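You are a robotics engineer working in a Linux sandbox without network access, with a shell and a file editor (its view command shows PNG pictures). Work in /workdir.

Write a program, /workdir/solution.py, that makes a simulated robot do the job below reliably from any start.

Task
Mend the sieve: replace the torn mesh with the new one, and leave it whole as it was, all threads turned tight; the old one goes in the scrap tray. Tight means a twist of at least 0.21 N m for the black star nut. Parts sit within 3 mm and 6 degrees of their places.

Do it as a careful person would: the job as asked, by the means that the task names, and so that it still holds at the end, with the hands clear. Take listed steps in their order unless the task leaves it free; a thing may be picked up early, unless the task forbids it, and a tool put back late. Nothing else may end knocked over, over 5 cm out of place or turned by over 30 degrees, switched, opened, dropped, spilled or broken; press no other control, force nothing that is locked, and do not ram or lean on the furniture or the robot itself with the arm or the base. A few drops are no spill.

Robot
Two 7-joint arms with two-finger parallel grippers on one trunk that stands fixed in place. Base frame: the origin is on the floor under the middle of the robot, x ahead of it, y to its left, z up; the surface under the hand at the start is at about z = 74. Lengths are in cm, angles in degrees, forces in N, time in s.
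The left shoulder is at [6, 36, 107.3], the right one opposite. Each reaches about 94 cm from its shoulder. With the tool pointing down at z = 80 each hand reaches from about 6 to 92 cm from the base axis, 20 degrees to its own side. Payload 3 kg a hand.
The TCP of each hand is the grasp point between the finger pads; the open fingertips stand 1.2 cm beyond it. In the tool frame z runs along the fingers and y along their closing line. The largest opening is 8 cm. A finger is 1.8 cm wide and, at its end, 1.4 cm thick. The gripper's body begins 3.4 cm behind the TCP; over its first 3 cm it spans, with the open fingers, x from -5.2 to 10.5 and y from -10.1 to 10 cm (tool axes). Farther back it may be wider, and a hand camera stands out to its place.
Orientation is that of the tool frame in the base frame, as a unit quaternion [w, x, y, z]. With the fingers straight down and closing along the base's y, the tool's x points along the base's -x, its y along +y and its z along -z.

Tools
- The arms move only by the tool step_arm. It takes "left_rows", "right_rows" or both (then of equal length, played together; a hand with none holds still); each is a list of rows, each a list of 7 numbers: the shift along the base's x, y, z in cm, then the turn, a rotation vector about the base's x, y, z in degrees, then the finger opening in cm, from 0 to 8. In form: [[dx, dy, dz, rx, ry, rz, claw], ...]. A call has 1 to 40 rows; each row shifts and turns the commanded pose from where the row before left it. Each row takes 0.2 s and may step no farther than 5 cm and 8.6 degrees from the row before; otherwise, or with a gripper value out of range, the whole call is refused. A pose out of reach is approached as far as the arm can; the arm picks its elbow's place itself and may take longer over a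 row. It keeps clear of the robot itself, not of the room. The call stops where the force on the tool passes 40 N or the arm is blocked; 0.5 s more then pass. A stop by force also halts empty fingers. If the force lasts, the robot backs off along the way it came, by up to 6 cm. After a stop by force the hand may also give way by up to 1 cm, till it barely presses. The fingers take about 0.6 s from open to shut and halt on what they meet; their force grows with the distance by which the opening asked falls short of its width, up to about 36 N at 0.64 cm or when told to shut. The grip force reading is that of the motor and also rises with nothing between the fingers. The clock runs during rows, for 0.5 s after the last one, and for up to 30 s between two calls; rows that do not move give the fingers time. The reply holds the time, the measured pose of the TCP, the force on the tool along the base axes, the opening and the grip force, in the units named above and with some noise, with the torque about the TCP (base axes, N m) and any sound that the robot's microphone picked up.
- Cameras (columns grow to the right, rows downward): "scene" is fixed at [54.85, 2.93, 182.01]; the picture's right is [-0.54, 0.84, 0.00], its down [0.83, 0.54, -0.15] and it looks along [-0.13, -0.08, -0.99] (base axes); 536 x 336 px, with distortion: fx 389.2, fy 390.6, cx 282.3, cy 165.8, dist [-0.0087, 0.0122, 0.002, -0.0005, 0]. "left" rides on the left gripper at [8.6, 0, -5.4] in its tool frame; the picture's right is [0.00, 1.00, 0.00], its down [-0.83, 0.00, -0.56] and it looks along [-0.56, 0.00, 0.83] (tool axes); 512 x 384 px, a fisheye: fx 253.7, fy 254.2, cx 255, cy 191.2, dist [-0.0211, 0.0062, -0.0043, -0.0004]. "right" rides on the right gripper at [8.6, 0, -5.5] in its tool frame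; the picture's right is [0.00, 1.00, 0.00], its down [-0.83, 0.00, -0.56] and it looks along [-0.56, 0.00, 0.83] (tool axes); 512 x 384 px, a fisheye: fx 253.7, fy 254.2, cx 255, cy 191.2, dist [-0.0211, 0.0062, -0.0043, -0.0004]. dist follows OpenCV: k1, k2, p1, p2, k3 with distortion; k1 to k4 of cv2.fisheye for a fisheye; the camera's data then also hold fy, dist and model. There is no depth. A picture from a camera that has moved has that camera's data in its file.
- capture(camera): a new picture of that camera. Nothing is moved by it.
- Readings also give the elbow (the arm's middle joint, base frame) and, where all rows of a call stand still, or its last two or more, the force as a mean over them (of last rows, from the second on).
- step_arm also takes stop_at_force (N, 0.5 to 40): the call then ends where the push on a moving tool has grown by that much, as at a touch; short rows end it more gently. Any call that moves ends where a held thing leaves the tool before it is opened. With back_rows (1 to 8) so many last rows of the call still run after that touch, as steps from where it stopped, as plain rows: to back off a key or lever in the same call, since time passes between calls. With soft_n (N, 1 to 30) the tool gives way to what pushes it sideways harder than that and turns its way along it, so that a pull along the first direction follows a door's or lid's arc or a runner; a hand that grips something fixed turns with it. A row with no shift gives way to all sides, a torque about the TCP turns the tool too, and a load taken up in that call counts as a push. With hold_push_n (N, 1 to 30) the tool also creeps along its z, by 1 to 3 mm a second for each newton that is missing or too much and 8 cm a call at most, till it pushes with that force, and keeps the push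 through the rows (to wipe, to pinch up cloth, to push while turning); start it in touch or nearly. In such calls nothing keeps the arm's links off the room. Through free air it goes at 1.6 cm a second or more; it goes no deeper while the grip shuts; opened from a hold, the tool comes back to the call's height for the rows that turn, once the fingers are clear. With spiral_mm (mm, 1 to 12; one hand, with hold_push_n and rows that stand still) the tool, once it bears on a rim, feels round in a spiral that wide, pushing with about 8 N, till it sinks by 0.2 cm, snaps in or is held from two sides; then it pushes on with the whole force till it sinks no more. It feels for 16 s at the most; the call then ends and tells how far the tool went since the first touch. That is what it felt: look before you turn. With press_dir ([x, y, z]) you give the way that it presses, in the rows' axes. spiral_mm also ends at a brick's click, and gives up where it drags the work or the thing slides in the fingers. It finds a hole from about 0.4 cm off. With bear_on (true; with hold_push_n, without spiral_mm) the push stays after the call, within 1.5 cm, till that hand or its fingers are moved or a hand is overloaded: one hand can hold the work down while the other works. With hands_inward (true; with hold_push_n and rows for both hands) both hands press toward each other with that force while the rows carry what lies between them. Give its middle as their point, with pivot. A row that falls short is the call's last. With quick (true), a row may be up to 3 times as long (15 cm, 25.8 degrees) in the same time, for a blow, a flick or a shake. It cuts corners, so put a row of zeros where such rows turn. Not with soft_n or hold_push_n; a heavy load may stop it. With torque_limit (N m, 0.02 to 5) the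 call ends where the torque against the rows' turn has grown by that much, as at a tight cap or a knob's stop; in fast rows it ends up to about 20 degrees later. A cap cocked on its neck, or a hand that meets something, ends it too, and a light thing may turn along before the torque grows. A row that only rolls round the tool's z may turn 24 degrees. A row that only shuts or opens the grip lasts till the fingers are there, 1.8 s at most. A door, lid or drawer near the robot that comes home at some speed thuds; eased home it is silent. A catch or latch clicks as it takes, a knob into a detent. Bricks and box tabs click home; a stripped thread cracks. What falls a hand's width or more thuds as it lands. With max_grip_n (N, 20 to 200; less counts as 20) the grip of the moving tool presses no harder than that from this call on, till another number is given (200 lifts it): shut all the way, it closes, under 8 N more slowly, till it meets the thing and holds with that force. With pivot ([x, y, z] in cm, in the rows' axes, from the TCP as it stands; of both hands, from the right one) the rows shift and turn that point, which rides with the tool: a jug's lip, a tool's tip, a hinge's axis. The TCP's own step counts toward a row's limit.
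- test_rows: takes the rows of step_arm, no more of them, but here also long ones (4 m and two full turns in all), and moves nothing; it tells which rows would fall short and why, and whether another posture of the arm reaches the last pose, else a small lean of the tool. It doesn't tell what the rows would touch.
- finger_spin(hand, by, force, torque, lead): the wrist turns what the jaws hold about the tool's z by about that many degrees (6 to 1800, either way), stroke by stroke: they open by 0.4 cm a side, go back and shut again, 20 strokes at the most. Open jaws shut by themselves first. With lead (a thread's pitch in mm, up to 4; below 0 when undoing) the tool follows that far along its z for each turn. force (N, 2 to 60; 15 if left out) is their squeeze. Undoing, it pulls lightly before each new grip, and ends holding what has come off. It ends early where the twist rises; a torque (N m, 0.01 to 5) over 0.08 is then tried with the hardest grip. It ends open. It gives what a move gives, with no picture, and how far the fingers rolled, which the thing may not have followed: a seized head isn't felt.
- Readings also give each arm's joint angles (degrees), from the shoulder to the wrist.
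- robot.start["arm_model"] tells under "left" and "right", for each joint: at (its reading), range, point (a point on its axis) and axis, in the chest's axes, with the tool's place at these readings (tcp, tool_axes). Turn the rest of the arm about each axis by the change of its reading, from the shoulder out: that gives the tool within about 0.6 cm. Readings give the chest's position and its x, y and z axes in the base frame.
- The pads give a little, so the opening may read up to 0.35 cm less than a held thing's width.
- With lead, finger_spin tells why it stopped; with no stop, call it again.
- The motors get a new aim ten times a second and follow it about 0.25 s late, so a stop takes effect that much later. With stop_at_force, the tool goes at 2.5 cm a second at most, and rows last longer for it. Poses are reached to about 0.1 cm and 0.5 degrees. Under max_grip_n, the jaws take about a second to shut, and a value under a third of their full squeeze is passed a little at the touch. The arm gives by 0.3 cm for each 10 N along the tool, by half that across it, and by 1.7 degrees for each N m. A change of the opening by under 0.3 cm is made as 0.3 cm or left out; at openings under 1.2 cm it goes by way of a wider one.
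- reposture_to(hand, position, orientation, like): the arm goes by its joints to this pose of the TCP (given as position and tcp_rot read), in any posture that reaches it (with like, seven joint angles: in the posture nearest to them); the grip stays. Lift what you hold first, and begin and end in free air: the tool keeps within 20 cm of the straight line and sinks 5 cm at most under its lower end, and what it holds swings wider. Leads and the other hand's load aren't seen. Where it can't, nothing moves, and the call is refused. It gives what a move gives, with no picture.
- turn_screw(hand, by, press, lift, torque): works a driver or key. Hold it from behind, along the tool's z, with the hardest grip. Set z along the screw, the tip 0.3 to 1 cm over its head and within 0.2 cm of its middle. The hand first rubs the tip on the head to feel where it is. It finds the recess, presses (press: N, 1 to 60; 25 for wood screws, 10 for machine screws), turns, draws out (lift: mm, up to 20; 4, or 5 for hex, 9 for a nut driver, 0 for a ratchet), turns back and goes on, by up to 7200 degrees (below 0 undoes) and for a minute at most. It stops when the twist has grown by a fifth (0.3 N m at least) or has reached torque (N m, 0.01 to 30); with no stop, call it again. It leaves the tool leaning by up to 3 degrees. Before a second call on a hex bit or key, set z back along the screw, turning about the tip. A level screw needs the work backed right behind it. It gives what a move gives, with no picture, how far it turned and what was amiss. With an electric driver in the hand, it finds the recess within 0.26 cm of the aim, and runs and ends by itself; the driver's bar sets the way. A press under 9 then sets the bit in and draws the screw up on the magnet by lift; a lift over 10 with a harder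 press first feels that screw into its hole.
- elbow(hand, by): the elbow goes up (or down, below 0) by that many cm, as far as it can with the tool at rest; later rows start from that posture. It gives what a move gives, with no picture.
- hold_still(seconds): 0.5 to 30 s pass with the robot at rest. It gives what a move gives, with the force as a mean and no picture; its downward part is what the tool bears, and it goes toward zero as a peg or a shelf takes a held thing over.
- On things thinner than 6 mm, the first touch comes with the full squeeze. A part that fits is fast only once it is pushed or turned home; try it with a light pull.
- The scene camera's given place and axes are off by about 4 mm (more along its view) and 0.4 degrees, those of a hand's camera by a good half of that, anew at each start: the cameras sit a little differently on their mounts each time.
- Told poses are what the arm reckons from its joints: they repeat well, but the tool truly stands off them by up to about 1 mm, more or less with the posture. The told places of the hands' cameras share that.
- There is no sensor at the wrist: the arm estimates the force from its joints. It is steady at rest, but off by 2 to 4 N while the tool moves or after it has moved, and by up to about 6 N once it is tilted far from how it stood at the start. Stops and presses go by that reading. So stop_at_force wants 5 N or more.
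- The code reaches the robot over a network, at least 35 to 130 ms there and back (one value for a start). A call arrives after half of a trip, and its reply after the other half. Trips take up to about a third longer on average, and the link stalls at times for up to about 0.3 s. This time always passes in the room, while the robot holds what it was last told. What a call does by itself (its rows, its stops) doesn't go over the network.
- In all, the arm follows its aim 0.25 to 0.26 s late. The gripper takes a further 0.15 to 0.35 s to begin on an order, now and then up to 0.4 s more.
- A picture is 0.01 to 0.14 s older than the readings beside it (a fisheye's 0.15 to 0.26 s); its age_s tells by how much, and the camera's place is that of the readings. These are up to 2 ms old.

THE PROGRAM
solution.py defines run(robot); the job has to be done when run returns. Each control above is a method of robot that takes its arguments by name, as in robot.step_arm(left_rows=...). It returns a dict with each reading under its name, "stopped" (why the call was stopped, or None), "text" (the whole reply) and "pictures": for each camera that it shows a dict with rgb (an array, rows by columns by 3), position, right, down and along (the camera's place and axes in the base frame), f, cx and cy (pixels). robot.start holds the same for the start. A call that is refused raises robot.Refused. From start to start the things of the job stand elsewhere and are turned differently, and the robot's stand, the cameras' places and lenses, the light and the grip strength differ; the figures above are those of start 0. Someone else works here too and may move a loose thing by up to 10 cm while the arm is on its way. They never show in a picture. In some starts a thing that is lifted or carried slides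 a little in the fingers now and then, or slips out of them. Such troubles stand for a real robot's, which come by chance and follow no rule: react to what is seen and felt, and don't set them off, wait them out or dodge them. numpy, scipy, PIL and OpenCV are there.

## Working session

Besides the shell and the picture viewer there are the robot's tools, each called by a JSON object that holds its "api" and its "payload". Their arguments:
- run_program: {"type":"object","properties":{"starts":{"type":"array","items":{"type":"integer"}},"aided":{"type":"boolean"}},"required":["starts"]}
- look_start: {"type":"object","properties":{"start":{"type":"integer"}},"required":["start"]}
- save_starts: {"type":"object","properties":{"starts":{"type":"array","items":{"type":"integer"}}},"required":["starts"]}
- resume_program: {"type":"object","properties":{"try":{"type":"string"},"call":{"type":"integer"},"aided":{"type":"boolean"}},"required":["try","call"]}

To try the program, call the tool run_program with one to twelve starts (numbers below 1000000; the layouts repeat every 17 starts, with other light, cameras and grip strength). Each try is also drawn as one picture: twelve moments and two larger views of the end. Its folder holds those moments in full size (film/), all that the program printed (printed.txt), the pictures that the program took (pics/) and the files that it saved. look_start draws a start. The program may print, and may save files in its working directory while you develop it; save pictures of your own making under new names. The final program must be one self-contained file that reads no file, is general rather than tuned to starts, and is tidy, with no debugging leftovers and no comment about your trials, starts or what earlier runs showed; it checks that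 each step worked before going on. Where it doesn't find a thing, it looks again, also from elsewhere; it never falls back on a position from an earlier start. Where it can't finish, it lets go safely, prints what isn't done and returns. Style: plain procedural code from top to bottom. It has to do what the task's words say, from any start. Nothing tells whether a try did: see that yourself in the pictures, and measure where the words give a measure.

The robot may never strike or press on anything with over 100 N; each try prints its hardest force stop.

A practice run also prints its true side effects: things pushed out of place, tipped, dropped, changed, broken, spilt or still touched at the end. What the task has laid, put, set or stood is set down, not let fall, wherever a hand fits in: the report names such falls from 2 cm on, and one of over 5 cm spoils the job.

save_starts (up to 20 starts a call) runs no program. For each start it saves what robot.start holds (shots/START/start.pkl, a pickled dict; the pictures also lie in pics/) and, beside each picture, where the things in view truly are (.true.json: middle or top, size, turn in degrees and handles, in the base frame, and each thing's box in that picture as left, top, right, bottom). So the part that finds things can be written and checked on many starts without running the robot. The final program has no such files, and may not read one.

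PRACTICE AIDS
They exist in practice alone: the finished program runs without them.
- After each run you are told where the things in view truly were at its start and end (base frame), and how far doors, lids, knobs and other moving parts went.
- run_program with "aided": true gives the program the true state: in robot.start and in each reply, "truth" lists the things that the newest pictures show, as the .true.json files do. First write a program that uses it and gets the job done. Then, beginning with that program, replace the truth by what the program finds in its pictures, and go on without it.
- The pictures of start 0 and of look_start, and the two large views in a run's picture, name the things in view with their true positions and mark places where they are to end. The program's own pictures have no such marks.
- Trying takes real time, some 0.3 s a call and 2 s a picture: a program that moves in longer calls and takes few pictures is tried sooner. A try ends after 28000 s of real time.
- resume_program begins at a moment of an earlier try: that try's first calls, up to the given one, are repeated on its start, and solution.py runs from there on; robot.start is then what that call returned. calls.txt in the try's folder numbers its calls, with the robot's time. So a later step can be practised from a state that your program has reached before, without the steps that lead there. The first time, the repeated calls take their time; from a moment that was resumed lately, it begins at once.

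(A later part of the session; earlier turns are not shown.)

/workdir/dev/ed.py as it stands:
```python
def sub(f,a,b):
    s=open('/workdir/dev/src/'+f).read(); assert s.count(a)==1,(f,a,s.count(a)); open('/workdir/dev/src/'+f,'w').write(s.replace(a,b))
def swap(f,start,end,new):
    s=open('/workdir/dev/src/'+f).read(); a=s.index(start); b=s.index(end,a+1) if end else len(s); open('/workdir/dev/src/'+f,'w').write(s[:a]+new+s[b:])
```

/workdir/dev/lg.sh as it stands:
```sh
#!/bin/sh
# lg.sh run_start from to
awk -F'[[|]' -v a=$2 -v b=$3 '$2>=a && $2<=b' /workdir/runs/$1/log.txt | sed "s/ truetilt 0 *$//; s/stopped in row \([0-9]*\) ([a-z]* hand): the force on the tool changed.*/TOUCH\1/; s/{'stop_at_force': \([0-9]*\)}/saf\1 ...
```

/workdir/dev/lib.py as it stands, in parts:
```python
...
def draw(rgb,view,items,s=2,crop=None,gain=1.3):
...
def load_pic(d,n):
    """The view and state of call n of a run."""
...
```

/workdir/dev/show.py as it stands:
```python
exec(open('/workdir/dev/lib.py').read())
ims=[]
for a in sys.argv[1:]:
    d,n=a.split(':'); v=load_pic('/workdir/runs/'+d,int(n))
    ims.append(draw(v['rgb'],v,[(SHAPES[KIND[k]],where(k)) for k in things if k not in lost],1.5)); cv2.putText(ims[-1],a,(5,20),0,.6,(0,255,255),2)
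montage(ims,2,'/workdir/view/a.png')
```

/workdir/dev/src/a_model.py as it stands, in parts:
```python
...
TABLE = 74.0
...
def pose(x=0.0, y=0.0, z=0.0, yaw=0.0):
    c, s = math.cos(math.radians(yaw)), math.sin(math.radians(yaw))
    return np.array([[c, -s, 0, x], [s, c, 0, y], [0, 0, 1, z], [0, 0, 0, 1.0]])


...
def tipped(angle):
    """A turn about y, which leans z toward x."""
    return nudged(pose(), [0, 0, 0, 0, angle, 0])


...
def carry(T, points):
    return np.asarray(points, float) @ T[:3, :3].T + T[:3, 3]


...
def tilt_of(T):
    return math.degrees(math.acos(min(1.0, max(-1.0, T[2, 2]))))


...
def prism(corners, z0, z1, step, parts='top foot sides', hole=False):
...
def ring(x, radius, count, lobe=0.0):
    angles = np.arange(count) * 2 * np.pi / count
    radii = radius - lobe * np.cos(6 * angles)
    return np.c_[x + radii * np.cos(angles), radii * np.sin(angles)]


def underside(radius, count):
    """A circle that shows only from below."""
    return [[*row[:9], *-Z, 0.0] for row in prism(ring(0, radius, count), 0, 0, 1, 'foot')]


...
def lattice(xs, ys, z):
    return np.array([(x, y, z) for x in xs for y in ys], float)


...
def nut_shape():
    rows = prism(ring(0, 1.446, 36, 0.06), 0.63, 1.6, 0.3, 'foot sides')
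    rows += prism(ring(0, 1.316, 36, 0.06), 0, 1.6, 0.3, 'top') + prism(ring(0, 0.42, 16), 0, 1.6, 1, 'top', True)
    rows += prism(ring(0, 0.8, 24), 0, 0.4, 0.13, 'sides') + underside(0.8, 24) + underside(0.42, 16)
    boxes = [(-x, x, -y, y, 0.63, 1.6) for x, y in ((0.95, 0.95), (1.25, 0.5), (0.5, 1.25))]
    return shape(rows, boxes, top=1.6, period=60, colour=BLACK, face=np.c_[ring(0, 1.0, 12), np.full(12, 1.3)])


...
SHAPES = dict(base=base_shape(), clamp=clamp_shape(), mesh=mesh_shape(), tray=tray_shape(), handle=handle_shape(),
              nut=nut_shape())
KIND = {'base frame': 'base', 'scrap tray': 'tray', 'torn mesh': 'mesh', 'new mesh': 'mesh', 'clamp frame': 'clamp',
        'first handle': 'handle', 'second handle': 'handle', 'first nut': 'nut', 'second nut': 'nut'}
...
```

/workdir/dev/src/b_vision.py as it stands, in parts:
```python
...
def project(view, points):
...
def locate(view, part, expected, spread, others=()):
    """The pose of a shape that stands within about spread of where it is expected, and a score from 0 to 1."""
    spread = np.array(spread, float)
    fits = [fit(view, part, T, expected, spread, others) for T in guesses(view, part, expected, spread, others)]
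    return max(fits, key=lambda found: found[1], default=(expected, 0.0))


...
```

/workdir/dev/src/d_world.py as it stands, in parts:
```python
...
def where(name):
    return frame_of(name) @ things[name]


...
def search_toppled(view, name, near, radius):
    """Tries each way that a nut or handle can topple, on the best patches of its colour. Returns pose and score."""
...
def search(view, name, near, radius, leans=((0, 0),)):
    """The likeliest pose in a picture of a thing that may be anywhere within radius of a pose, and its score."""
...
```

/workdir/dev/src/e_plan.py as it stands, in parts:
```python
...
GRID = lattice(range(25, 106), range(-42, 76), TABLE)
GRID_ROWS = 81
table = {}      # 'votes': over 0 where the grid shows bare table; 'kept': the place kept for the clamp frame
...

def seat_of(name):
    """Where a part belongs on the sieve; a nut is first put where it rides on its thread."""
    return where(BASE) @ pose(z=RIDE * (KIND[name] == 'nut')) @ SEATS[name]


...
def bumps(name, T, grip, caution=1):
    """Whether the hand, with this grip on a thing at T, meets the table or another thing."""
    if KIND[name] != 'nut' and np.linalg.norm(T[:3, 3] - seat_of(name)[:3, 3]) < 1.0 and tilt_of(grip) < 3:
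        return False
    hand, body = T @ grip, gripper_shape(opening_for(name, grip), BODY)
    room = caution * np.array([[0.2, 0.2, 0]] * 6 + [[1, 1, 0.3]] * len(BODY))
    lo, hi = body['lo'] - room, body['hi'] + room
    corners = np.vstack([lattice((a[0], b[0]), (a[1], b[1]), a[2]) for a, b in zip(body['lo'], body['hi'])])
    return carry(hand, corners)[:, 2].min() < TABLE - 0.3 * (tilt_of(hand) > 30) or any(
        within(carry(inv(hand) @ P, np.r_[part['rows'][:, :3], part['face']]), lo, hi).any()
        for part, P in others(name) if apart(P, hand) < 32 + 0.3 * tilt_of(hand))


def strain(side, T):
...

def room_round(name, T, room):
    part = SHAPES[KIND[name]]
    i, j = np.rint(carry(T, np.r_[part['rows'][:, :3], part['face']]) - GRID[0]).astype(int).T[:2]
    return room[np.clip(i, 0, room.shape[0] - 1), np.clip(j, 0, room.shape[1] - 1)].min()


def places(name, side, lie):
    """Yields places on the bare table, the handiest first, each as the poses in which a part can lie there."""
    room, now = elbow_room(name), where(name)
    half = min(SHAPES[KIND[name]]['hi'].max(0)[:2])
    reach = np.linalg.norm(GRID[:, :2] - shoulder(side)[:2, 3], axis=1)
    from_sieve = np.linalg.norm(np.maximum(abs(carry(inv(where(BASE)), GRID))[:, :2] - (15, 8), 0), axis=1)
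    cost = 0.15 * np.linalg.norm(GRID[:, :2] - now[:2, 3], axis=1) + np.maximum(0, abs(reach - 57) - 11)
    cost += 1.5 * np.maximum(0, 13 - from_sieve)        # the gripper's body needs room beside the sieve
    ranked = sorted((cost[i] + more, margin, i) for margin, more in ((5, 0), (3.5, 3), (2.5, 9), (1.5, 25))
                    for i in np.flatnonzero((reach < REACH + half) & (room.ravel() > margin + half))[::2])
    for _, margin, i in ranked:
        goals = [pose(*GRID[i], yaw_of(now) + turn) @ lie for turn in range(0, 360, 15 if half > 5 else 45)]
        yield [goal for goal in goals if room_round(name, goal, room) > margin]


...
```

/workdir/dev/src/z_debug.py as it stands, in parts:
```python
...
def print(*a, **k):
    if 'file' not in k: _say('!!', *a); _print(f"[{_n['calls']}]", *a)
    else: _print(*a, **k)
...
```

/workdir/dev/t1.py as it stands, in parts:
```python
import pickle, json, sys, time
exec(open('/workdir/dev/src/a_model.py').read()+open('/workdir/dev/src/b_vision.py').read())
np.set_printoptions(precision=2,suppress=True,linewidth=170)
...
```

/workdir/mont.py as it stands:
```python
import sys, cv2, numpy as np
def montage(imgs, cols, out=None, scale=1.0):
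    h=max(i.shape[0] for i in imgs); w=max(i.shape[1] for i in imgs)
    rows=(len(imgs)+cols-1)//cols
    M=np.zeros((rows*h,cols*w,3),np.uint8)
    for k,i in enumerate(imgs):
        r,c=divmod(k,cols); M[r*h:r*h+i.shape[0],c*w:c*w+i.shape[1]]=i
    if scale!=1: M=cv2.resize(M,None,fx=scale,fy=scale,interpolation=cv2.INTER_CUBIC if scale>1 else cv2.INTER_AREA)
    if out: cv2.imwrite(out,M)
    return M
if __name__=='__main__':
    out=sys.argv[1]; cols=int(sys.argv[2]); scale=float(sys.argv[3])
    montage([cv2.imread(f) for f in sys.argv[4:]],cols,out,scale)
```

{"api": "run_program", "payload": {"starts": [10,13,7,15,3,9,14,16], "aided": true}}

```text
start 10: the program ran to its end; ended at 1118 s after 808 calls; force stops 0; side effects: none; picture: runs/029_start10/film.png
truly, at the start (base frame, cm): sieve base frame middle [47.6, 14.4, 78.6], turned -85.0 degrees; new mesh middle [54.4, 41.6, 76.4], turned 115.0 degrees; sieve clamp frame middle [47.6, 14.4, 78.9], turned -85.0 degrees; green sieve handle middle [46.6, 26.1, 81.3], turned 95.0 degrees; green sieve handle middle [48.6, 2.8, 81.3], turned -85.0 degrees; black star nut middle [46.8, 24.5, 82.1], turned -85.0 degrees; black star nut middle [48.4, 4.4, 82.1], turned -85.0 degrees; torn mesh middle [47.6, 14.4, 77.5], turned -85.0 degrees; scrap tray top [48.3, -15.6, 74.4], turned -113.0 degrees; scrap tray middle [48.3, -15.6, 75.7], turned -113.0 degrees; mesh board middle [52.4, 50.5, 75.1], turned -83.0 degrees
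truly, at the end (base frame, cm): sieve base frame middle [48.2, 14.4, 78.6], turned -99.0 degrees; new mesh middle [48.3, 14.5, 77.5], turned 81.0 degrees; sieve clamp frame middle [48.3, 14.5, 78.9], turned -99.0 degrees; green sieve handle middle [50.1, 26.1, 81.3], turned 81.0 degrees; green sieve handle middle [46.5, 2.8, 81.3], turned -99.0 degrees; black star nut middle [49.8, 24.4, 82.1], turned 132.0 degrees; black star nut middle [46.7, 4.5, 82.1], turned 159.0 degrees; torn mesh middle [48.2, -15.7, 75.9], turned -113.0 degrees; scrap tray top [48.3, -15.6, 74.4], turned -113.0 degrees
[182] Trying again: the second nut slipped out of the fingers
[342] Trying again: the first handle slipped out of the fingers
[378] Trying again: the second handle slipped out of the fingers
[805] The sieve is mended.

start 13: the program ran to its end; ended at 762 s after 486 calls; force stops 0; side effects: none; picture: runs/029_start13/film.png
truly, at the start (base frame, cm): sieve base frame middle [68.4, 10.5, 78.6], turned -133.0 degrees; new mesh middle [68.6, 38.3, 76.4], turned -3.0 degrees; sieve clamp frame middle [68.4, 10.5, 78.9], turned -133.0 degrees; green sieve handle middle [76.3, 19.1, 81.3], turned 47.0 degrees; green sieve handle middle [60.4, 1.9, 81.3], turned -133.0 degrees; black star nut middle [75.2, 17.9, 82.1], turned -133.0 degrees; black star nut middle [61.5, 3.1, 82.1], turned -133.0 degrees; torn mesh middle [68.4, 10.5, 77.5], turned -133.0 degrees; scrap tray top [62.6, -19.6, 74.4], turned -98.0 degrees; scrap tray middle [62.6, -19.6, 75.7], turned -98.0 degrees; mesh board middle [70.9, 45.6, 75.1], turned -110.0 degrees
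truly, at the end (base frame, cm): sieve base frame middle [68.2, 10.5, 78.6], turned -132.0 degrees; new mesh middle [68.3, 10.5, 77.5], turned 48.0 degrees; sieve clamp frame middle [68.3, 10.6, 78.9], turned -132.0 degrees; green sieve handle middle [76.2, 19.2, 81.3], turned 45.0 degrees; green sieve handle middle [60.3, 1.7, 81.3], turned -132.0 degrees; black star nut middle [54.7, 32.7, 74.8], turned 106.0 degrees; black star nut middle [49.0, -10.0, 74.8], turned -143.0 degrees; torn mesh middle [62.4, -19.5, 75.9], turned -98.0 degrees; scrap tray top [62.6, -19.6, 74.4], turned -98.0 degrees
[76] Trying again: the first nut slipped out of the fingers
[331] Trying again: the first handle slipped out of the fingers
[393] Trying again: the first nut slipped out of the fingers
[406] Trying again: the first nut is not where it was
[418] Trying again: the first nut is not where it was
[432] Trying again: the fingers met something over the first nut
[440] Trying again: the fingers met something over the first nut
[448] Trying again: the fingers met something over the first nut
[456] Trying again: the fingers met something over the first nut
[462] Trying again: the first nut is not where it was
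[476] Trying again: the fingers met something over the first nut
[482] Trying again: the first nut is not where it was
[483] Stopped, as a step failed again and again. Not done: put the first nut on; tighten the first nut; put the second nut on; tighten the second nut

start 7: the program ran to its end; ended at 1230 s after 830 calls; force stops 0; side effects: none; picture: runs/029_start7/film.png
truly, at the start (base frame, cm): sieve base frame middle [59.8, 17.8, 78.6], turned -44.0 degrees; new mesh middle [63.7, 51.8, 76.4], turned 94.0 degrees; sieve clamp frame middle [59.8, 17.8, 78.9], turned -44.0 degrees; green sieve handle middle [51.3, 25.9, 81.3], turned 136.0 degrees; green sieve handle middle [68.3, 9.8, 81.3], turned -44.0 degrees; black star nut middle [52.5, 24.8, 82.1], turned -44.0 degrees; black star nut middle [67.1, 10.9, 82.1], turned -44.0 degrees; torn mesh middle [59.8, 17.8, 77.5], turned -44.0 degrees; scrap tray top [63.5, -16.0, 74.4], turned -103.0 degrees; scrap tray middle [63.5, -16.0, 75.7], turned -103.0 degrees; mesh board middle [59.2, 48.4, 75.1], turned -89.0 degrees
truly, at the end (base frame, cm): sieve base frame middle [60.3, 17.5, 78.6], turned -57.0 degrees; new mesh middle [60.3, 17.4, 77.5], turned 123.0 degrees; sieve clamp frame middle [60.2, 17.5, 78.9], turned -57.0 degrees; green sieve handle middle [53.9, 27.3, 81.3], turned 121.0 degrees; green sieve handle middle [66.7, 7.6, 81.3], turned -58.0 degrees; black star nut middle [54.8, 25.9, 82.1], turned 153.0 degrees; black star nut middle [65.8, 9.0, 82.1], turned 105.0 degrees; torn mesh middle [63.4, -15.9, 75.9], turned -103.0 degrees; scrap tray top [63.5, -16.0, 74.4], turned -103.0 degrees
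[140] Trying again: the second nut slipped out of the fingers
[258] Trying again: the new mesh is not where it was
[343] Trying again: the first handle slipped out of the fingers
[388] Trying again: the second handle slipped out of the fingers
[428] Trying again: the first nut slipped out of the fingers
[622] Trying again: the second nut slipped out of the fingers
[635] Trying again: the second nut is not where it was
[827] The sieve is mended.

start 15: the program ran to its end; ended at 1057 s after 721 calls; force stops 0; side effects: none; picture: runs/029_start15/film.png
truly, at the start (base frame, cm): sieve base frame middle [61.7, 15.3, 78.6], turned -64.0 degrees; new mesh middle [72.6, 46.5, 76.4], turned 61.0 degrees; sieve clamp frame middle [61.7, 15.3, 78.9], turned -64.0 degrees; green sieve handle middle [56.6, 25.8, 81.3], turned 116.0 degrees; green sieve handle middle [66.8, 4.8, 81.3], turned -64.0 degrees; black star nut middle [57.3, 24.4, 82.1], turned -64.0 degrees; black star nut middle [66.1, 6.2, 82.1], turned -64.0 degrees; torn mesh middle [61.7, 15.3, 77.5], turned -64.0 degrees; scrap tray top [63.7, -13.5, 74.4], turned -94.0 degrees; scrap tray middle [63.7, -13.5, 75.7], turned -94.0 degrees
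truly, at the end (base frame, cm): sieve base frame middle [61.3, 15.3, 78.6], turned -74.0 degrees; new mesh middle [61.3, 15.2, 77.5], turned 107.0 degrees; sieve clamp frame middle [61.2, 15.1, 78.9], turned -74.0 degrees; green sieve handle middle [58.0, 26.5, 81.3], turned 105.0 degrees; green sieve handle middle [64.5, 4.0, 81.3], turned -74.0 degrees; black star nut middle [58.4, 25.0, 82.1], turned 171.0 degrees; black star nut middle [64.1, 5.6, 82.1], turned -122.0 degrees; torn mesh middle [63.4, -13.9, 75.9], turned -94.0 degrees; scrap tray top [63.7, -13.5, 74.4], turned -94.0 degrees
[103] Trying again: the first nut slipped out of the fingers
[345] Trying again: the second handle slipped out of the fingers
[535] Trying again: the second nut slipped out of the fingers
[718] The sieve is mended.

start 3: the program ran to its end; ended at 701 s after 403 calls; force stops 0; side effects: sieve handle0 on the floor; picture: runs/029_start3/film.png
truly, at the start (base frame, cm): sieve base frame middle [62.5, 15.4, 78.6], turned -63.0 degrees; new mesh middle [59.7, 51.1, 76.4], turned -148.0 degrees; sieve clamp frame middle [62.5, 15.4, 78.9], turned -63.0 degrees; green sieve handle middle [57.1, 25.8, 81.3], turned 117.0 degrees; green sieve handle middle [67.9, 5.0, 81.3], turned -63.0 degrees; black star nut middle [57.8, 24.4, 82.1], turned -63.0 degrees; black star nut middle [67.1, 6.5, 82.1], turned -63.0 degrees; torn mesh middle [62.5, 15.4, 77.5], turned -63.0 degrees; scrap tray top [59.7, -17.8, 74.4], turned -70.0 degrees; scrap tray middle [59.7, -17.8, 75.7], turned -70.0 degrees; mesh board middle [63.9, 52.9, 75.1], turned -82.0 degrees
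truly, at the end (base frame, cm): sieve base frame middle [62.3, 15.4, 78.6], turned -62.0 degrees; new mesh middle [62.2, 15.4, 77.5], turned 118.0 degrees; sieve clamp frame middle [62.2, 15.5, 78.9], turned -62.0 degrees; green sieve handle middle [74.9, -8.5, 75.4], turned -61.0 degrees; black star nut middle [47.0, 0.0, 74.8], turned -160.0 degrees; black star nut middle [46.0, 8.0, 74.8], turned 11.0 degrees; torn mesh middle [59.8, -18.2, 75.9], turned -71.0 degrees; scrap tray top [59.7, -17.8, 74.4], turned -70.0 degrees
[94] Trying again: the first nut slipped out of the fingers
[306] Trying again: the clamp frame slipped out of the fingers
[330] Trying again: the clamp frame needed another grip
[367] Trying again: the first handle slipped out of the fingers
[400] Stopped, as the first handle cannot be found. Not done: put the first handle on; put the second handle on; put the first nut on; tighten the first nut; put the second nut on; tighten the second nut

start 9: the program ran to its end; ended at 772 s after 476 calls; force stops 0; side effects: none; picture: runs/029_start9/film.png
truly, at the start (base frame, cm): sieve base frame middle [62.6, 11.6, 78.6], turned -73.0 degrees; new mesh middle [59.7, 47.4, 76.4], turned -62.0 degrees; sieve clamp frame middle [62.6, 11.6, 78.9], turned -73.0 degrees; green sieve handle middle [59.1, 22.8, 81.3], turned 107.0 degrees; green sieve handle middle [66.1, 0.4, 81.3], turned -73.0 degrees; black star nut middle [59.6, 21.2, 82.1], turned -73.0 degrees; black star nut middle [65.6, 1.9, 82.1], turned -73.0 degrees; torn mesh middle [62.6, 11.6, 77.5], turned -73.0 degrees; scrap tray top [53.8, -20.6, 74.4], turned -99.0 degrees; scrap tray middle [53.8, -20.6, 75.7], turned -99.0 degrees; mesh board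 middle [60.2, 44.8, 75.1], turned -93.0 degrees
truly, at the end (base frame, cm): sieve base frame middle [62.7, 11.7, 78.6], turned -72.0 degrees; new mesh middle [62.7, 11.6, 77.5], turned -72.0 degrees; sieve clamp frame middle [62.7, 11.8, 78.9], turned -72.0 degrees; green sieve handle middle [59.0, 22.9, 81.3], turned 108.0 degrees; green sieve handle middle [57.7, 63.2, 76.2], turned 73.0 degrees; black star nut middle [59.0, 66.6, 75.0], turned 11.0 degrees; black star nut middle [47.0, -1.1, 74.8], turned -61.0 degrees; torn mesh middle [53.7, -20.6, 75.9], turned -99.0 degrees; scrap tray top [53.8, -20.6, 74.4], turned -99.0 degrees; mesh board middle [60.2, 44.8, 75.1], turned -93.0 degrees
[89] Trying again: the first nut slipped out of the fingers
[362] Trying again: the first handle slipped out of the fingers
[402] Trying again: the second handle slipped out of the fingers
[426] Trying again: the second handle needed another grip
[446] Trying again: the second handle needed another grip
[460] Trying again: something lies under the second handle
[463] Trying again: stopped in row 7 (left hand): the arm was blocked (hand on something outside); the commanded pose is now the measured one
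[464] Trying again: stopped in row 2 (left hand): the arm was blocked; the commanded pose is now the measured one
[465] Trying again: stopped in row 3 (left hand): the arm was blocked; the commanded pose is now the measured one
[466] Trying again: stopped in row 2 (left hand): the arm was blocked; the commanded pose is now the measured one
[467] Trying again: stopped in row 2 (left hand): the arm was blocked (hand on something outside); the commanded pose is now the measured one
[468] Trying again: stopped in row 2 (left hand): the arm was blocked (hand on something outside); the commanded pose is now the measured one
[468] Stopped, as a step failed again and again. Not done: put the second handle on; put the first nut on; tighten the first nut; put the second nut on; tighten the second nut
[469] While leaving: stopped in row 2 (left hand): the arm was blocked; the commanded pose is now the measured one
[475] While leaving: stopped in row 2 (left hand): the arm was blocked (hand on something outside); the commanded pose is now the measured one

start 14: the program ran to its end; ended at 1177 s after 802 calls; force stops 0; side effects: none; picture: runs/029_start14/film.png
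truly, at the start (base frame, cm): sieve base frame middle [70.2, 5.0, 78.6], turned -128.0 degrees; new mesh middle [58.0, 32.9, 76.4], turned -52.0 degrees; sieve clamp frame middle [70.2, 5.0, 78.9], turned -128.0 degrees; green sieve handle middle [77.5, 14.2, 81.3], turned 52.0 degrees; green sieve handle middle [63.0, -4.2, 81.3], turned -128.0 degrees; black star nut middle [76.5, 13.0, 82.1], turned -128.0 degrees; black star nut middle [64.0, -2.9, 82.1], turned -128.0 degrees; torn mesh middle [70.2, 5.0, 77.5], turned -128.0 degrees; scrap tray top [62.7, -23.2, 74.4], turned -89.0 degrees; scrap tray middle [62.7, -23.2, 75.7], turned -89.0 degrees; mesh board middle [59.4, 36.6, 75.1], turned -87.0 degrees
truly, at the end (base frame, cm): sieve base frame middle [69.7, 5.0, 78.6], turned -141.0 degrees; new mesh middle [69.6, 4.9, 77.5], turned -140.0 degrees; sieve clamp frame middle [69.6, 5.0, 78.9], turned -141.0 degrees; green sieve handle middle [78.8, 12.5, 81.3], turned 38.0 degrees; green sieve handle middle [60.7, -2.5, 81.3], turned -141.0 degrees; black star nut middle [77.5, 11.4, 82.1], turned -37.0 degrees; black star nut middle [61.9, -1.4, 82.1], turned -153.0 degrees; torn mesh middle [62.7, -23.3, 75.9], turned -89.0 degrees; scrap tray top [62.7, -23.2, 74.4], turned -89.0 degrees
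[301] Trying again: the first handle slipped out of the fingers
[361] Trying again: the first nut slipped out of the fingers
[385] Trying again: the first nut needed another grip
[408] Trying again: the first nut needed another grip
[585] Trying again: the second nut slipped out of the fingers
[637] Trying again: the second nut needed another grip
[799] The sieve is mended.

start 16: the program ran to its end; ended at 610 s after 353 calls; force stops 0; side effects: sieve handle0 on the floor; picture: runs/029_start16/film.png
truly, at the start (base frame, cm): sieve base frame middle [50.4, 4.8, 78.6], turned -114.0 degrees; new mesh middle [53.2, 44.9, 76.4], turned -55.0 degrees; sieve clamp frame middle [50.4, 4.8, 78.9], turned -114.0 degrees; green sieve handle middle [55.2, 15.5, 81.3], turned 66.0 degrees; green sieve handle middle [45.6, -5.9, 81.3], turned -114.0 degrees; black star nut middle [54.5, 14.0, 82.1], turned -114.0 degrees; black star nut middle [46.3, -4.4, 82.1], turned -114.0 degrees; torn mesh middle [50.4, 4.8, 77.5], turned -114.0 degrees; scrap tray top [57.6, -27.1, 74.4], turned -111.0 degrees; scrap tray middle [57.6, -27.1, 75.7], turned -111.0 degrees; mesh board middle [56.9, 43.4, 75.1], turned -95.0 degrees
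truly, at the end (base frame, cm): sieve base frame middle [50.4, 4.6, 78.6], turned -112.0 degrees; new mesh middle [50.4, 4.6, 77.5], turned -112.0 degrees; sieve clamp frame middle [50.4, 4.6, 78.9], turned -113.0 degrees; green sieve handle middle [40.4, 62.3, 2.5], turned 84.0 degrees; green sieve handle middle [66.4, -10.4, 75.4], turned -112.0 degrees; black star nut middle [42.1, -22.0, 74.8], turned 142.0 degrees; black star nut middle [61.0, 64.2, 74.8], turned -168.0 degrees; torn mesh middle [57.2, -27.6, 75.9], turned -112.0 degrees; scrap tray top [57.6, -27.1, 74.4], turned -111.0 degrees
[79] Trying again: the first nut slipped out of the fingers
[327] Trying again: the first handle slipped out of the fingers
[351] Stopped, as the first handle cannot be found. Not done: put the first handle on; put the second handle on; put the first nut on; tighten the first nut; put the second nut on; tighten the second nut
```

```bash
cd /workdir; for s in 10 7 15 14 3 16; do echo "== $s"; awk '/DROP/{print; f=1} f&&/see (first|second)/{print; f=0}' runs/029_start$s/log.txt | sed 's/  */ /g' | cut -c1-130; done; dev/lg.sh 029_start13 393 442 170 | grep -E 'see|load|search|topp|!!|saf' | sed 's/\[[0-9. ]*\] \([01]\.\)/\1/' | cut -c1-150
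```

```text
== 10
[178|309s] DROP second nut 6.5 (48.48 4.17 82.97 y-143.4 t0.2)
[191|329s] see second nut [0.75] (48.56 4.22 82.07 y-145.3 t1.5) err [0.07 0.01 0.07] y-1.3 truetilt 0 
[337|496s] DROP first handle 8.8 (79.23 41.11 74.00 y5.8 t0.7)
[350|516s] see first handle [0.86] (74.18 38.70 74.46 y105.3 t10.9) err [ 0.02 -0.01 0.06] y-0.7 truetilt 11 
[377|550s] DROP second handle 8.5 (68.99 -7.02 74.00 y6.4 t0.2)
[386|569s] see second handle [0.33] (65.99 -7.48 75.22 y-174.6 t16.0) err [0.25 0.11 0.01] y179.4 truetilt 37 FAILED
== 7
[136|258s] DROP second nut 6.8 (67.21 10.92 82.95 y-108.3 t0.1)
[147|278s] see second nut [0.7] (67.29 10.94 81.96 y-105.4 t1.8) err [ 0.09 -0.09 -0.04] y1.6 truetilt 0 
[338|534s] DROP first handle 7.9 (45.98 -15.94 74.15 y-88.2 t0.3)
[355|565s] see first handle [0.87] (45.13 -18.19 73.87 y-52.5 t1.3) err [-0.09 -0.12 -0.1 ] y0.5 truetilt 0 
[383|606s] DROP second handle 7.5 (65.93 68.02 73.95 y92.1 t0.5)
[396|635s] see second handle [0.77] (65.91 64.14 74.48 y90.4 t8.1) err [ 0.11 0.12 -0.26] y0.4 truetilt 9 
[423|670s] DROP first nut 6.9 (47.06 0.96 73.98 y74.7 t0.1)
[436|692s] see first nut [0.69] (51.14 -5.00 74.08 y94.0 t0.7) err [-0.06 -0.01 0.08] y1.0 truetilt 0 
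[617|942s] DROP second nut 8.3 (48.07 -8.00 74.00 y-106.4 t0.1)
[630|968s] see second nut [0.7] (40.84 -17.55 74.11 y-86.3 t1.2) err [-0.06 -0.06 0.11] y-0.3 truetilt 0 
== 15
[99|184s] DROP first nut 6.7 (57.51 24.40 83.00 y58.5 t0.0)
[110|200s] see first nut [0.74] (57.43 24.37 82.03 y56.1 t0.2) err [ 0.03 -0.03 0.03] y0.1 truetilt 0 
[340|534s] DROP second handle 6.0 (47.98 5.86 73.98 y26.3 t0.5)
[353|556s] see second handle [0.82] (45.61 -1.62 75.47 y-13.5 t19.6) err [ 0.13 -0.07 -0.15] y-0.5 truetilt 20 
[530|785s] DROP second nut 8.6 (46.89 -10.08 74.04 y-129.8 t0.3)
[543|809s] see second nut [0.47] (51.45 -2.03 76.31 y-137.1 t0.5) err [ 0.26 -0.03 2.31] y1.9 truetilt 0 FAILED
== 14
[296|470s] DROP first handle 6.0 (45.00 4.02 74.02 y7.3 t0.3)
[309|491s] see first handle [0.91] (46.85 6.25 73.91 y0.7 t0.4) err [-0.04 -0.13 -0.1 ] y-0.3 truetilt 0 
[356|552s] DROP first nut 7.6 (49.90 13.00 74.02 y-18.7 t0.1)
[369|575s] see first nut [0.65] (52.45 8.02 75.33 y70.4 t89.3) err [-0.01 -0.08 -0.06] y18.4 truetilt 90 
[580|843s] DROP second nut 7.0 (45.85 -12.92 74.05 y172.8 t0.0)
[593|867s] see second nut [0.14] (38.90 -4.96 75.59 y-110.6 t90.4) err [-14.34 -7.11 0.18] y16.4 truetilt 90 FAILED
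== 3
[90|169s] DROP first nut 7.7 (57.80 24.36 82.94 y21.6 t0.1)
[101|185s] see first nut [0.81] (57.90 24.40 82.01 y20.7 t0.9) err [0.19 0.09 0.01] y-0.3 truetilt 0 
[362|553s] DROP first handle 6.7 (47.93 32.06 74.05 y163.5 t0.9)
[375|577s] see first handle [0.16] (62.37 6.99 82.58 y134.5 t1.7) err [-13.69 16.63 8.55] y-164.5 truetilt 0 FAILED
== 16
[75|142s] DROP first nut 7.8 (54.36 13.74 82.99 y6.1 t0.1)
[88|161s] see first nut [0.79] (54.44 13.83 82.07 y7.3 t0.6) err [0.04 0.03 0.07] y0.3 truetilt 0 
[322|489s] DROP first handle 8.0 (69.88 67.03 74.03 y-22.8 t0.5)
[393|620s] !! Trying again: the first nut slipped out of the fingers
[398|624s] search left first nut 0.79 (54.96 32.80 74.26 y-10.0 t0.3)
[398|624s] toppled left first nut 0.76 (55.12 32.83 76.34 y-2.8 t177.2)
[401|632s] see first nut [0.73] (54.70 32.91 74.04 y-12.7 t1.2) err [-0.01 0.23 0.04] y1.3 truetilt 180 
[404|635s] search left first nut 0.61 (54.80 32.87 73.79 y-11.5 t0.9)
[404|635s] see first nut [0.64] (54.78 32.81 73.73 y-13.9 t1.0) err [ 0.08 0.12 -0.27] y0.1 truetilt 180 
[406|637s] see first nut [0.42] (54.78 32.81 73.73 y-13.9 t1.0) err [ 0.08 0.12 -0.27] y0.1 truetilt 180 FAILED
[406|637s] !! Trying again: the first nut is not where it was
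[410|641s] search left first nut 0.76 (54.83 33.00 74.28 y-8.0 t0.5)
[410|641s] toppled left first nut 0.73 (54.84 33.14 76.27 y-104.2 t176.6)
[413|651s] search left first nut 0.57 (54.59 32.90 74.11 y41.2 t1.3)
[413|651s] see first nut [0.63] (54.60 32.92 74.17 y-9.6 t1.4) err [-0.12 0.23 0.17] y4.4 truetilt 180 
[416|655s] search left first nut 0.66 (54.61 32.80 73.84 y45.0 t0.9)
[416|655s] see first nut [0.62] (54.66 32.79 73.84 y-12.7 t1.1) err [-0.05 0.09 -0.16] y1.3 truetilt 180 
[418|657s] see first nut [0.44] (54.66 32.79 73.84 y-12.7 t1.1) err [-0.05 0.09 -0.16] y1.3 truetilt 180 FAILED
[418|657s] !! Trying again: the first nut is not where it was
[422|661s] search left first nut 0.55 (54.50 32.79 74.31 y43.6 t0.4)
[422|661s] search left first nut 0.6 (54.22 32.81 76
[422|661s] toppled left first nut 0.63 (54.31 32.81 76.44 y-176.4 t177.7)
[425|671s] see first nut [0.67] (54.55 33.16 76.28 y158.8 t177.3) err [-0.12 0.45 0.68] y-7.2 truetilt 180 
[428|677s] search left first nut 0.57 (42.55 41.61 77.47 y-157.9 t9.0)
[428|677s] see first nut [0.51] (54.94 32.89 75.79 y157.0 t177.6) err [0.27 0.19 0.19] y-9.0 truetilt 180 
[430|679s] search left first nut 0.53 (42.64 35.40 74.81 y154.6 t4.5)
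[430|679s] see first nut [0.51] (54.95 32.89 75.73 y154.5 t177.6) err [0.28 0.18 0.13] y-11.5 truetilt 180 
[431|682s] step l n6 [55.49 33.1 76.02] aim (55.39 33.07 75.54 y-148.7 t33.6) F[-0.4 0.5 0.9] w4.0 j3 18.5 saf7 TOUCH6
[432|683s] step l n1 [55.46 33.11 76.03] aim (55.39 33.07 75.54 y-148.7 t33.6) F[-0.4 -0.1 1.2] w4.0 j3 18.5 saf7 TOUCH1
[432|683s] !! Trying again: the fingers met something over the first nut
[436|687s] search left first nut 0.46 (60.21 38.53 80.26 y174.7 t9.9)
[436|687s] see first nut [0.53] (54.86 32.84 75.72 y157.8 t178.1) err [0.19 0.13 0.12] y-8.2 truetilt 180 
[438|689s] search left first nut 0.41 (51.08 32.21 75.20 y166.3 t3.5)
[438|689s] see first nut [0.48] (54.87 32.85 75.70 y151.2 t178.1) err [0.2 0.14 0.1 ] y-14.8 truetilt 180 
[439|692s] step l n5 [55.39 33.16 76.22] aim (55.37 33.18 75.60 y-141.5 t33.7) F[-0.4 1.4 1.0] w4.0 j3 19.4 saf7 TOUCH5
[440|693s] step l n2 [55.33 33.16 76.05] aim (55.37 33.18 75.60 y-141.5 t33.7) F[-1.1 -0.6 2.6] w4.0 j3 19.1 saf7 TOUCH2
[440|693s] !! Trying again: the fingers met something over the first nut
```

```bash
cd /workdir; dev/lg.sh 029_start9 402 466 170 | grep -E 'see|load|search|topp|!!|saf|blocked|t[3-6][0-9]\.' | sed 's/\[[0-9. ]*\] \([01]\.\)/\1/' | cut -c1-140
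```

```text
[402|647s] !! Trying again: the second handle slipped out of the fingers
[407|651s] search left second handle 0.64 (79.39 19.85 74.50 y-89.1 t9.5)
[407|651s] search left second handle 0.6 (79.22 20.7
[407|651s] toppled left second handle 0.88 (79.52 19.93 75.47 y93.1 t161.9)
[410|672s] see second handle [0.88] (79.54 19.96 75.56 y92.3 t162.4) err [ 0.14 -0.09 -0.19] y-177.7 truetilt 164 
[413|676s] see second handle [0.88] (79.42 20.01 75.73 y89.9 t163.7) err [ 0.03 -0.02 -0.06] y179.9 truetilt 164 
[415|677s] see second handle [0.9] (79.41 20.00 75.73 y89.7 t163.9) err [ 0.02 -0.03 -0.07] y179.7 truetilt 164 
[416|680s] step l n5 [79.45 18.25 76.41] aim (79.46 18.17 76.46 y-89.9 t0.3) F[1.0 -0.3 -0.3] w6.04 j3 8.0 saf7 
[421|689s] load second handle [0.31 0.81] (-1.71 0.04 -1.67 y176.7 t164.2) err [0.12 0.03 0.01] y177.3 truetilt 165
[423|692s] step l n3 [68.0 67.06 77.45] aim (67.93 67.08 77.31 y-87.9 t0.5) F[-1.0 2.2 2.4] w4.86 j3 3.6 saf7 
[426|694s] see second handle [0.83] (67.99 68.84 75.76 y93.8 t163.9) err [ 0.06 0.02 -0.04] y-178.2 truetilt 164 
[426|694s] !! Trying again: the second handle needed another grip
[428|703s] step l n26 [67.98 66.68 87.84] aim (68.07 66.54 88.00 y92.2 t34.9) F[2.2 -1.3 -1.9] w5.96 j3 -60.5 
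[429|704s] step l n2 [68.07 66.62 93.0] aim (68.07 66.58 93.00 y92.2 t34.9) F[-0.2 0.0 1.3] w5.96 j3 -64.5 
[430|707s] repo l n0 [68.12 66.57 93.01] aim (68.07 66.58 93.00 y92.2 t34.9) F[2.5 -1.9 -0.4] w5.96 j3 -27.5 
[431|707s] step l n1 [68.05 66.48 92.96] aim (68.07 66.54 93.00 y92.2 t34.9) F[1.7 -0.1 0.1] w5.96 j3 -27.6 
[432|709s] step l n3 [68.05 66.48 83.05] aim (68.07 66.54 83.08 y92.2 t34.9) F[1.4 -0.5 -0.3] w5.96 j3 -27.4 
[433|709s] see second handle [0.95] (67.94 68.96 75.80 y94.3 t164.4) err [ 0.01 0.14 -0.02] y-177.7 truetilt 164 
[434|710s] step l n2 [67.97 66.62 78.51] aim (68.01 66.66 78.50 y92.0 t35.4) F[0.7 0.5 0.2] w5.96 j3 -27.6 
[435|710s] see second handle [0.81] (67.94 68.90 75.88 y94.4 t164.3) err [0.01 0.08 0.07] y-177.6 truetilt 164 
[436|713s] step l n5 [68.1 66.56 76.42] aim (68.04 66.59 76.18 y91.8 t35.5) F[0.5 -1.5 0.7] w5.96 j3 -27.4 saf7 TOUCH5
[437|714s] step l n1 [68.05 66.59 76.41] aim (68.10 66.56 76.42 y92.1 t35.3) F[0.7 0.3 0.2] w4.92 j3 -27.4 
[438|716s] step l n7 [68.03 66.54 86.88] aim (68.10 66.56 86.82 y92.1 t35.3) F[0.8 -1.0 -2.4] w4.92 j3 -28.9 
[439|723s] step l n31 [69.84 66.55 86.84] aim (70.04 66.43 86.81 y-86.2 t39.0) F[1.0 0.4 -1.8] w4.92 j3 13.4 
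[440|724s] step l n2 [70.03 66.55 83.0] aim (70.04 66.43 82.90 y-86.2 t39.0) F[1.8 -2.1 1.0] w4.92 j3 11.9 
[441|724s] load second handle [0.82 0.85] (1.55 0.04 -1.80 y-0.2 t129.2) err [ 0.03 0.01 -0.01] y-147.8 truetilt 90
[442|726s] step l n2 [69.95 66.26 79.04] aim (70.01 66.16 78.98 y-86.0 t39.2) F[0.6 -1.9 -2.3] w4.92 j3 10.4 
[443|727s] step l n3 [69.99 66.28 77.97] aim (70.01 66.16 77.83 y-86.0 t39.2) F[1.1 -0.7 1.7] w4.92 j3 10.0 saf7 
[444|729s] step l n1 [69.98 66.27 77.87] aim (70.01 66.18 77.87 y-86.0 t39.2) F[2.4 0.5 0.0] w5.62 j3 9.9 
[445|730s] step l n3 [69.94 66.31 84.8] aim (70.01 66.18 84.87 y-86.0 t39.2) F[0.2 -0.6 -1.2] w5.62 j3 11.4 
[446|730s] see second handle [0.93] (70.02 66.20 75.49 y-86.4 t90.3) err [ 0.02 0.01 -0.12] y179.6 truetilt 90 
[446|730s] !! Trying again: the second handle needed another grip
[447|732s] step l n2 [69.96 66.28 87.95] aim (69.95 66.30 88.00 y-86.0 t39.1) F[1.3 -0.2 -1.4] w5.62 j3 12.1 
[448|734s] step l n9 [69.91 67.67 88.07] aim (69.92 67.62 88.00 y-86.2 t35.3) F[1.9 -0.4 -1.2] w6.02 j3 42.0 
[449|735s] step l n1 [69.95 67.63 84.76] aim (69.92 67.62 84.82 y-86.2 t35.3) F[1.6 2.1 -1.4] w6.02 j3 40.8 
[450|735s] see second handle [0.87] (70.03 66.27 75.63 y-86.1 t90.4) err [0.03 0.07 0.02] y179.9 truetilt 90 
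[451|736s] step l n1 [69.94 67.68 80.37] aim (69.93 67.69 80.36 y-86.0 t35.4) F[1.1 1.4 0.2] w6.02 j3 39.3 
[452|736s] see second handle [0.81] (70.02 66.17 75.63 y-86.1 t90.3) err [ 0.02 -0.02 0.02] y179.9 truetilt 90 
[453|739s] step l n5 [69.96 67.62 78.01] aim (69.88 67.63 77.97 y-86.0 t35.5) F[0.0 0.8 0.9] w6.02 j3 38.5 saf7 
[454|740s] step l n1 [69.92 67.69 77.98] aim (69.88 67.63 77.97 y-86.0 t35.5) F[0.6 0.9 0.2] w4.94 j3 38.6 
[455|743s] step l n7 [69.95 67.63 88.52] aim (69.88 67.63 88.46 y-86.0 t35.5) F[2.0 0.9 -3.1] w4.94 j3 43.1 
[456|748s] step l n33 [68.3 67.53 88.42] aim (67.95 67.74 88.46 y93.6 t55.0) F[0.8 1.1 -2.0] w4.94 j3 6.9 
[457|749s] step l n3 [68.08 67.67 80.51] aim (67.95 67.74 80.42 y93.6 t55.0) F[-1.4 1.4 0.2] w4.94 j3 6.4 
[458|749s] load second handle [0.93 0.94] (-0.15 0.05 -2.79 y-0.0 t54.8) err [-0. 0.12 0.02] y-0.2 truetilt 26
[459|751s] step l n2 [67.84 67.5 76.94] aim (68.00 67.76 76.49 y93.6 t54.8) F[0.6 0.2 5.6] w4.94 j3 5.8 
[460|752s] step l n4 [67.84 67.5 76.94] aim (68.00 67.76 75.34 y93.6 t54.8) F[0.2 0.1 5.4] w4.94 j3 5.8 saf7 
[460|752s] !! Trying again: something lies under the second handle
[463|757s] step l n9 [58.95 67.77 87.73] aim (53.18 68.35 87.59 y86.7 t54.8) F[0.9 -0.8 -2.6] w4.94 j3 5.9 stopped in row 7 (left hand): the
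[463|757s] !! Trying again: stopped in row 7 (left hand): the arm was blocked (hand on something outside); the commanded pose is now the mea
[464|758s] step l n7 [59.0 67.34 87.8] aim (53.06 68.17 86.66 y114.6 t54.8) F[1.0 0.7 -1.0] w4.94 j3 6.0 stopped in row 2 (left hand): the a
[464|758s] !! Trying again: stopped in row 2 (left hand): the arm was blocked; the commanded pose is now the measured one
[465|760s] step l n7 [58.69 66.7 87.97] aim (52.99 68.13 86.63 y116.6 t54.8) F[-0.2 0.7 -2.5] w4.94 j3 5.9 stopped in row 3 (left hand): the
[465|760s] !! Trying again: stopped in row 3 (left hand): the arm was blocked; the commanded pose is now the measured one
[466|760s] step l n2 [58.38 66.3 88.45] aim (53.60 68.28 86.58 y76.5 t54.8) F[2.9 1.0 0.1] w4.94 j3 6.3 stopped in row 2 (left hand): the ar
[466|760s] !! Trying again: stopped in row 2 (left hand): the arm was blocked; the commanded pose is now the measured one
```

```bash
cd /workdir; cat > dev/t20.py <<'E'
exec(open('/workdir/dev/lib.py').read())
ims=[]
for n in (401,406,425,430):
    v=load_pic('/workdir/runs/029_start13',n); part=SHAPES['nut']
    t=[x for x in v['truth'] if 'nut' in x['name'] and x['tilt']>90][0]
    best=max((locate(v,part,pose(*t['centre'],y)@tipped(180)@pose(z=-.8),[.15,.15,.05,.3,.3,15],[]) for y in (0,30)),key=score_of); T,s=best
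    print(n,s,carry(T,[0,0,.8])-t['centre'])
    u=project(v,carry(T,[[0,0,1]]))[0]; c=np.clip((u[0]-40,u[1]-40),0,(512-80,384-80)); c=(*c,c[0]+80,c[1]+80)
    for items in ([],[(part,T)]): ims.append(draw(v['rgb'],v,items,4,c,1.6)[:316,:316].copy())
ims.append(cv2.resize(cv2.imread(sorted(glob.glob('runs/029_start9/film/*'))[-1]),(316*2,316))[:,:316].copy())
montage(ims[:8],4,'/workdir/view/a.png')
E
python dev/t20.py; ls runs/029_start9/film
```

```text
401 0.5779953929158201 [ 0.03  0.07 -0.  ]
406 0.4317378733401432 [ 0.07 -0.02  0.01]
425 0.5805475251606371 [ 0.06  0.09 -0.  ]
430 0.5744101155410943 [ 0.02 -0.01  0.02]
00_0s.png
01_27s.png
02_65s.png
03_91s.png
04_131s.png
05_170s.png
06_245s.png
07_304s.png
08_425s.png
09_529s.png
10_707s.png
11_772s.png
```

View /workdir/view/a.png

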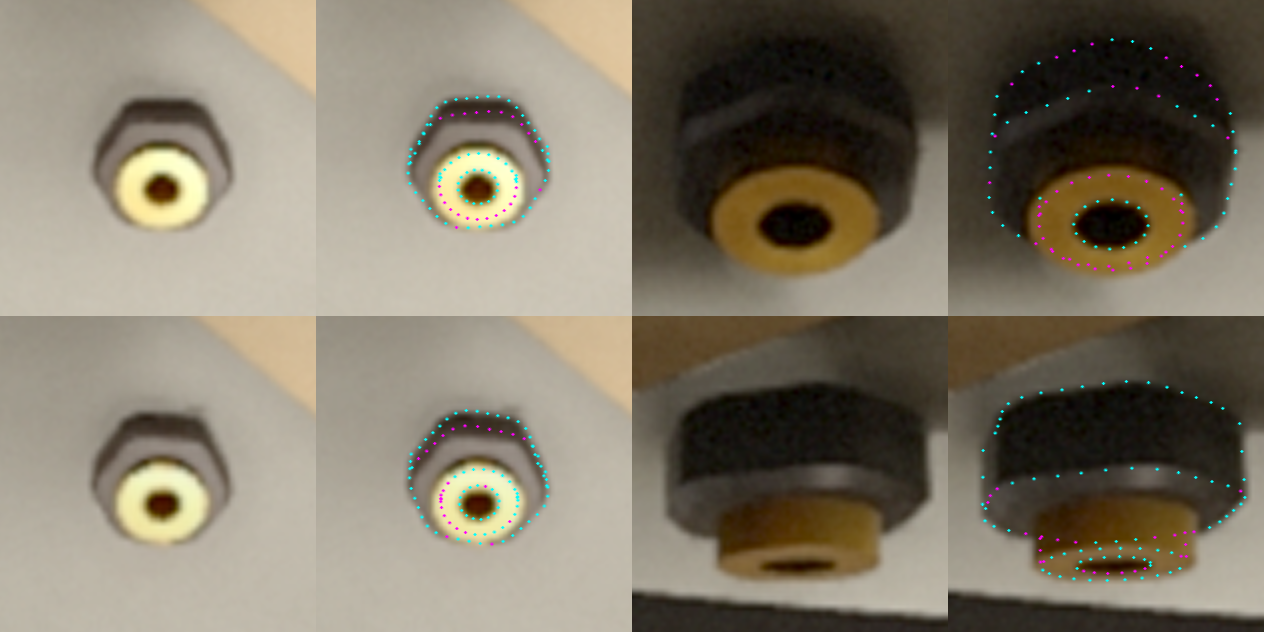

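```bash
cd /workdir; cat > /tmp/e.py <<'E'
exec(open('dev/ed.py').read())
sub('a_model.py',"rows += prism(ring(0, 0.8, 24), 0, 0.4, 0.13, 'sides') + underside(0.8, 24) + underside(0.42, 16)","rows += prism(ring(0, 0.9, 24), 0, 0.4, 0.13, 'sides') + underside(0.9, 24) + underside(0.4, 16)")
sub('e_plan.py','''    corners = np.vstack([lattice((a[0], b[0]), (a[1], b[1]), a[2]) for a, b in zip(body['lo'], body['hi'])])
    return carry(hand, corners)[:, 2].min() < TABLE - 0.3 * (tilt_of(hand) > 30) or any(
''','''    corners = np.vstack([lattice((a[0], b[0]), (a[1], b[1]), a[2]) for a, b in zip(body['lo'], body['hi'])])
    corners = carry(hand, corners)
    floor = TABLE - 0.3 * (tilt_of(hand) > 30) + 1.5 * (on_grid(table['votes'], corners) <= 0) * (
        np.linalg.norm(corners - hand[:3, 3], axis=1) > 8)      # the body may not come down on what is not bare table
    return (corners[:, 2] < floor).any() or any(
''')
swap('e_plan.py','def room_round(name, T, room):','def places(','''def room_round(name, T, room):
    part = SHAPES[KIND[name]]
    return on_grid(room, carry(T, np.r_[part['rows'][:, :3], part['face']])).min()


''')
sub('e_plan.py','''def seat_of(name):''','''def on_grid(values, points):
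    values = values.reshape(GRID_ROWS, -1)
    return values[tuple(np.clip(np.rint(points - GRID[0])[:, :2].astype(int), 0, np.array(values.shape) - 1).T)]


def seat_of(name):''')
E
python /tmp/e.py; ./mk.sh; python dev/t20.py; cat > dev/t21.py <<'E'
exec(open('/workdir/dev/lib.py').read())
for d,ns,name in (('029_start13',(398,410,422),'first nut'),('029_start14',(366,),'first nut'),('029_start7',(433,),'first nut'),('025_start12',(346,),'first nut'),('025_start6',(372,),'first nut')):
  for n in ns:
    v=load_pic('/workdir/runs/'+d,n); last=where(name)
    a=search(v,name,last,16); b=search_toppled(v,name,last,16)
    print(d,n,[(round(s,2),T is not None and round(tilt_of(T))) for T,s in (a,b)],[x['tilt'] for x in v['truth'] if 'nut' in x['name']])
E
python dev/t21.py; python dev/show.py 029_start9:458 029_start9:426 029_start9:15 029_start9:7 2>&1 | tail -1; ls runs/029_start9/s00[01]*
```

```text
1630 solution.py
401 0.751791191122251 [0.04 0.03 0.  ]
406 0.6723892317933637 [ 0.08 -0.01  0.01]
425 0.7460673907301423 [0.04 0.05 0.  ]
430 0.6451353451552679 [ 0.01 -0.02  0.02]
029_start13 398 [(0.79, 0), (0.88, 179)] [180, 0]
029_start13 410 [(0.76, 1), (0.84, 180)] [180, 0]
029_start13 422 [(0.55, 0), (0.75, 179)] [180, 0]
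029_start14 366 [(0.5, 2), (0.62, 87)] [90, 0]
029_start7 433 [(0.78, 0), (0.63, 175)] [0, 0]
025_start12 346 [(0.81, 0), (0.63, 173)] [0, 0]
025_start6 372 [(0.87, 1), (0.63, 172)] [0, 0]
ValueError: '/workdir/runs/029_start9/s0015.pkl' is not in list
runs/029_start9/s0005.pkl
runs/029_start9/s0008.pkl
runs/029_start9/s0011.pkl
runs/029_start9/s0014.pkl
runs/029_start9/s0016.pkl
```

```bash
cd /workdir; python dev/show.py 029_start9:458 029_start9:426 029_start9:5 029_start9:11 2>&1 | tail -1; python -c "
import cv2; a=cv2.imread('/workdir/view/a.png'); cv2.imwrite('/workdir/view/a.png',cv2.resize(a,None,fx=.7,fy=.7,interpolation=cv2.INTER_AREA))"
```

```text
(no output)
```

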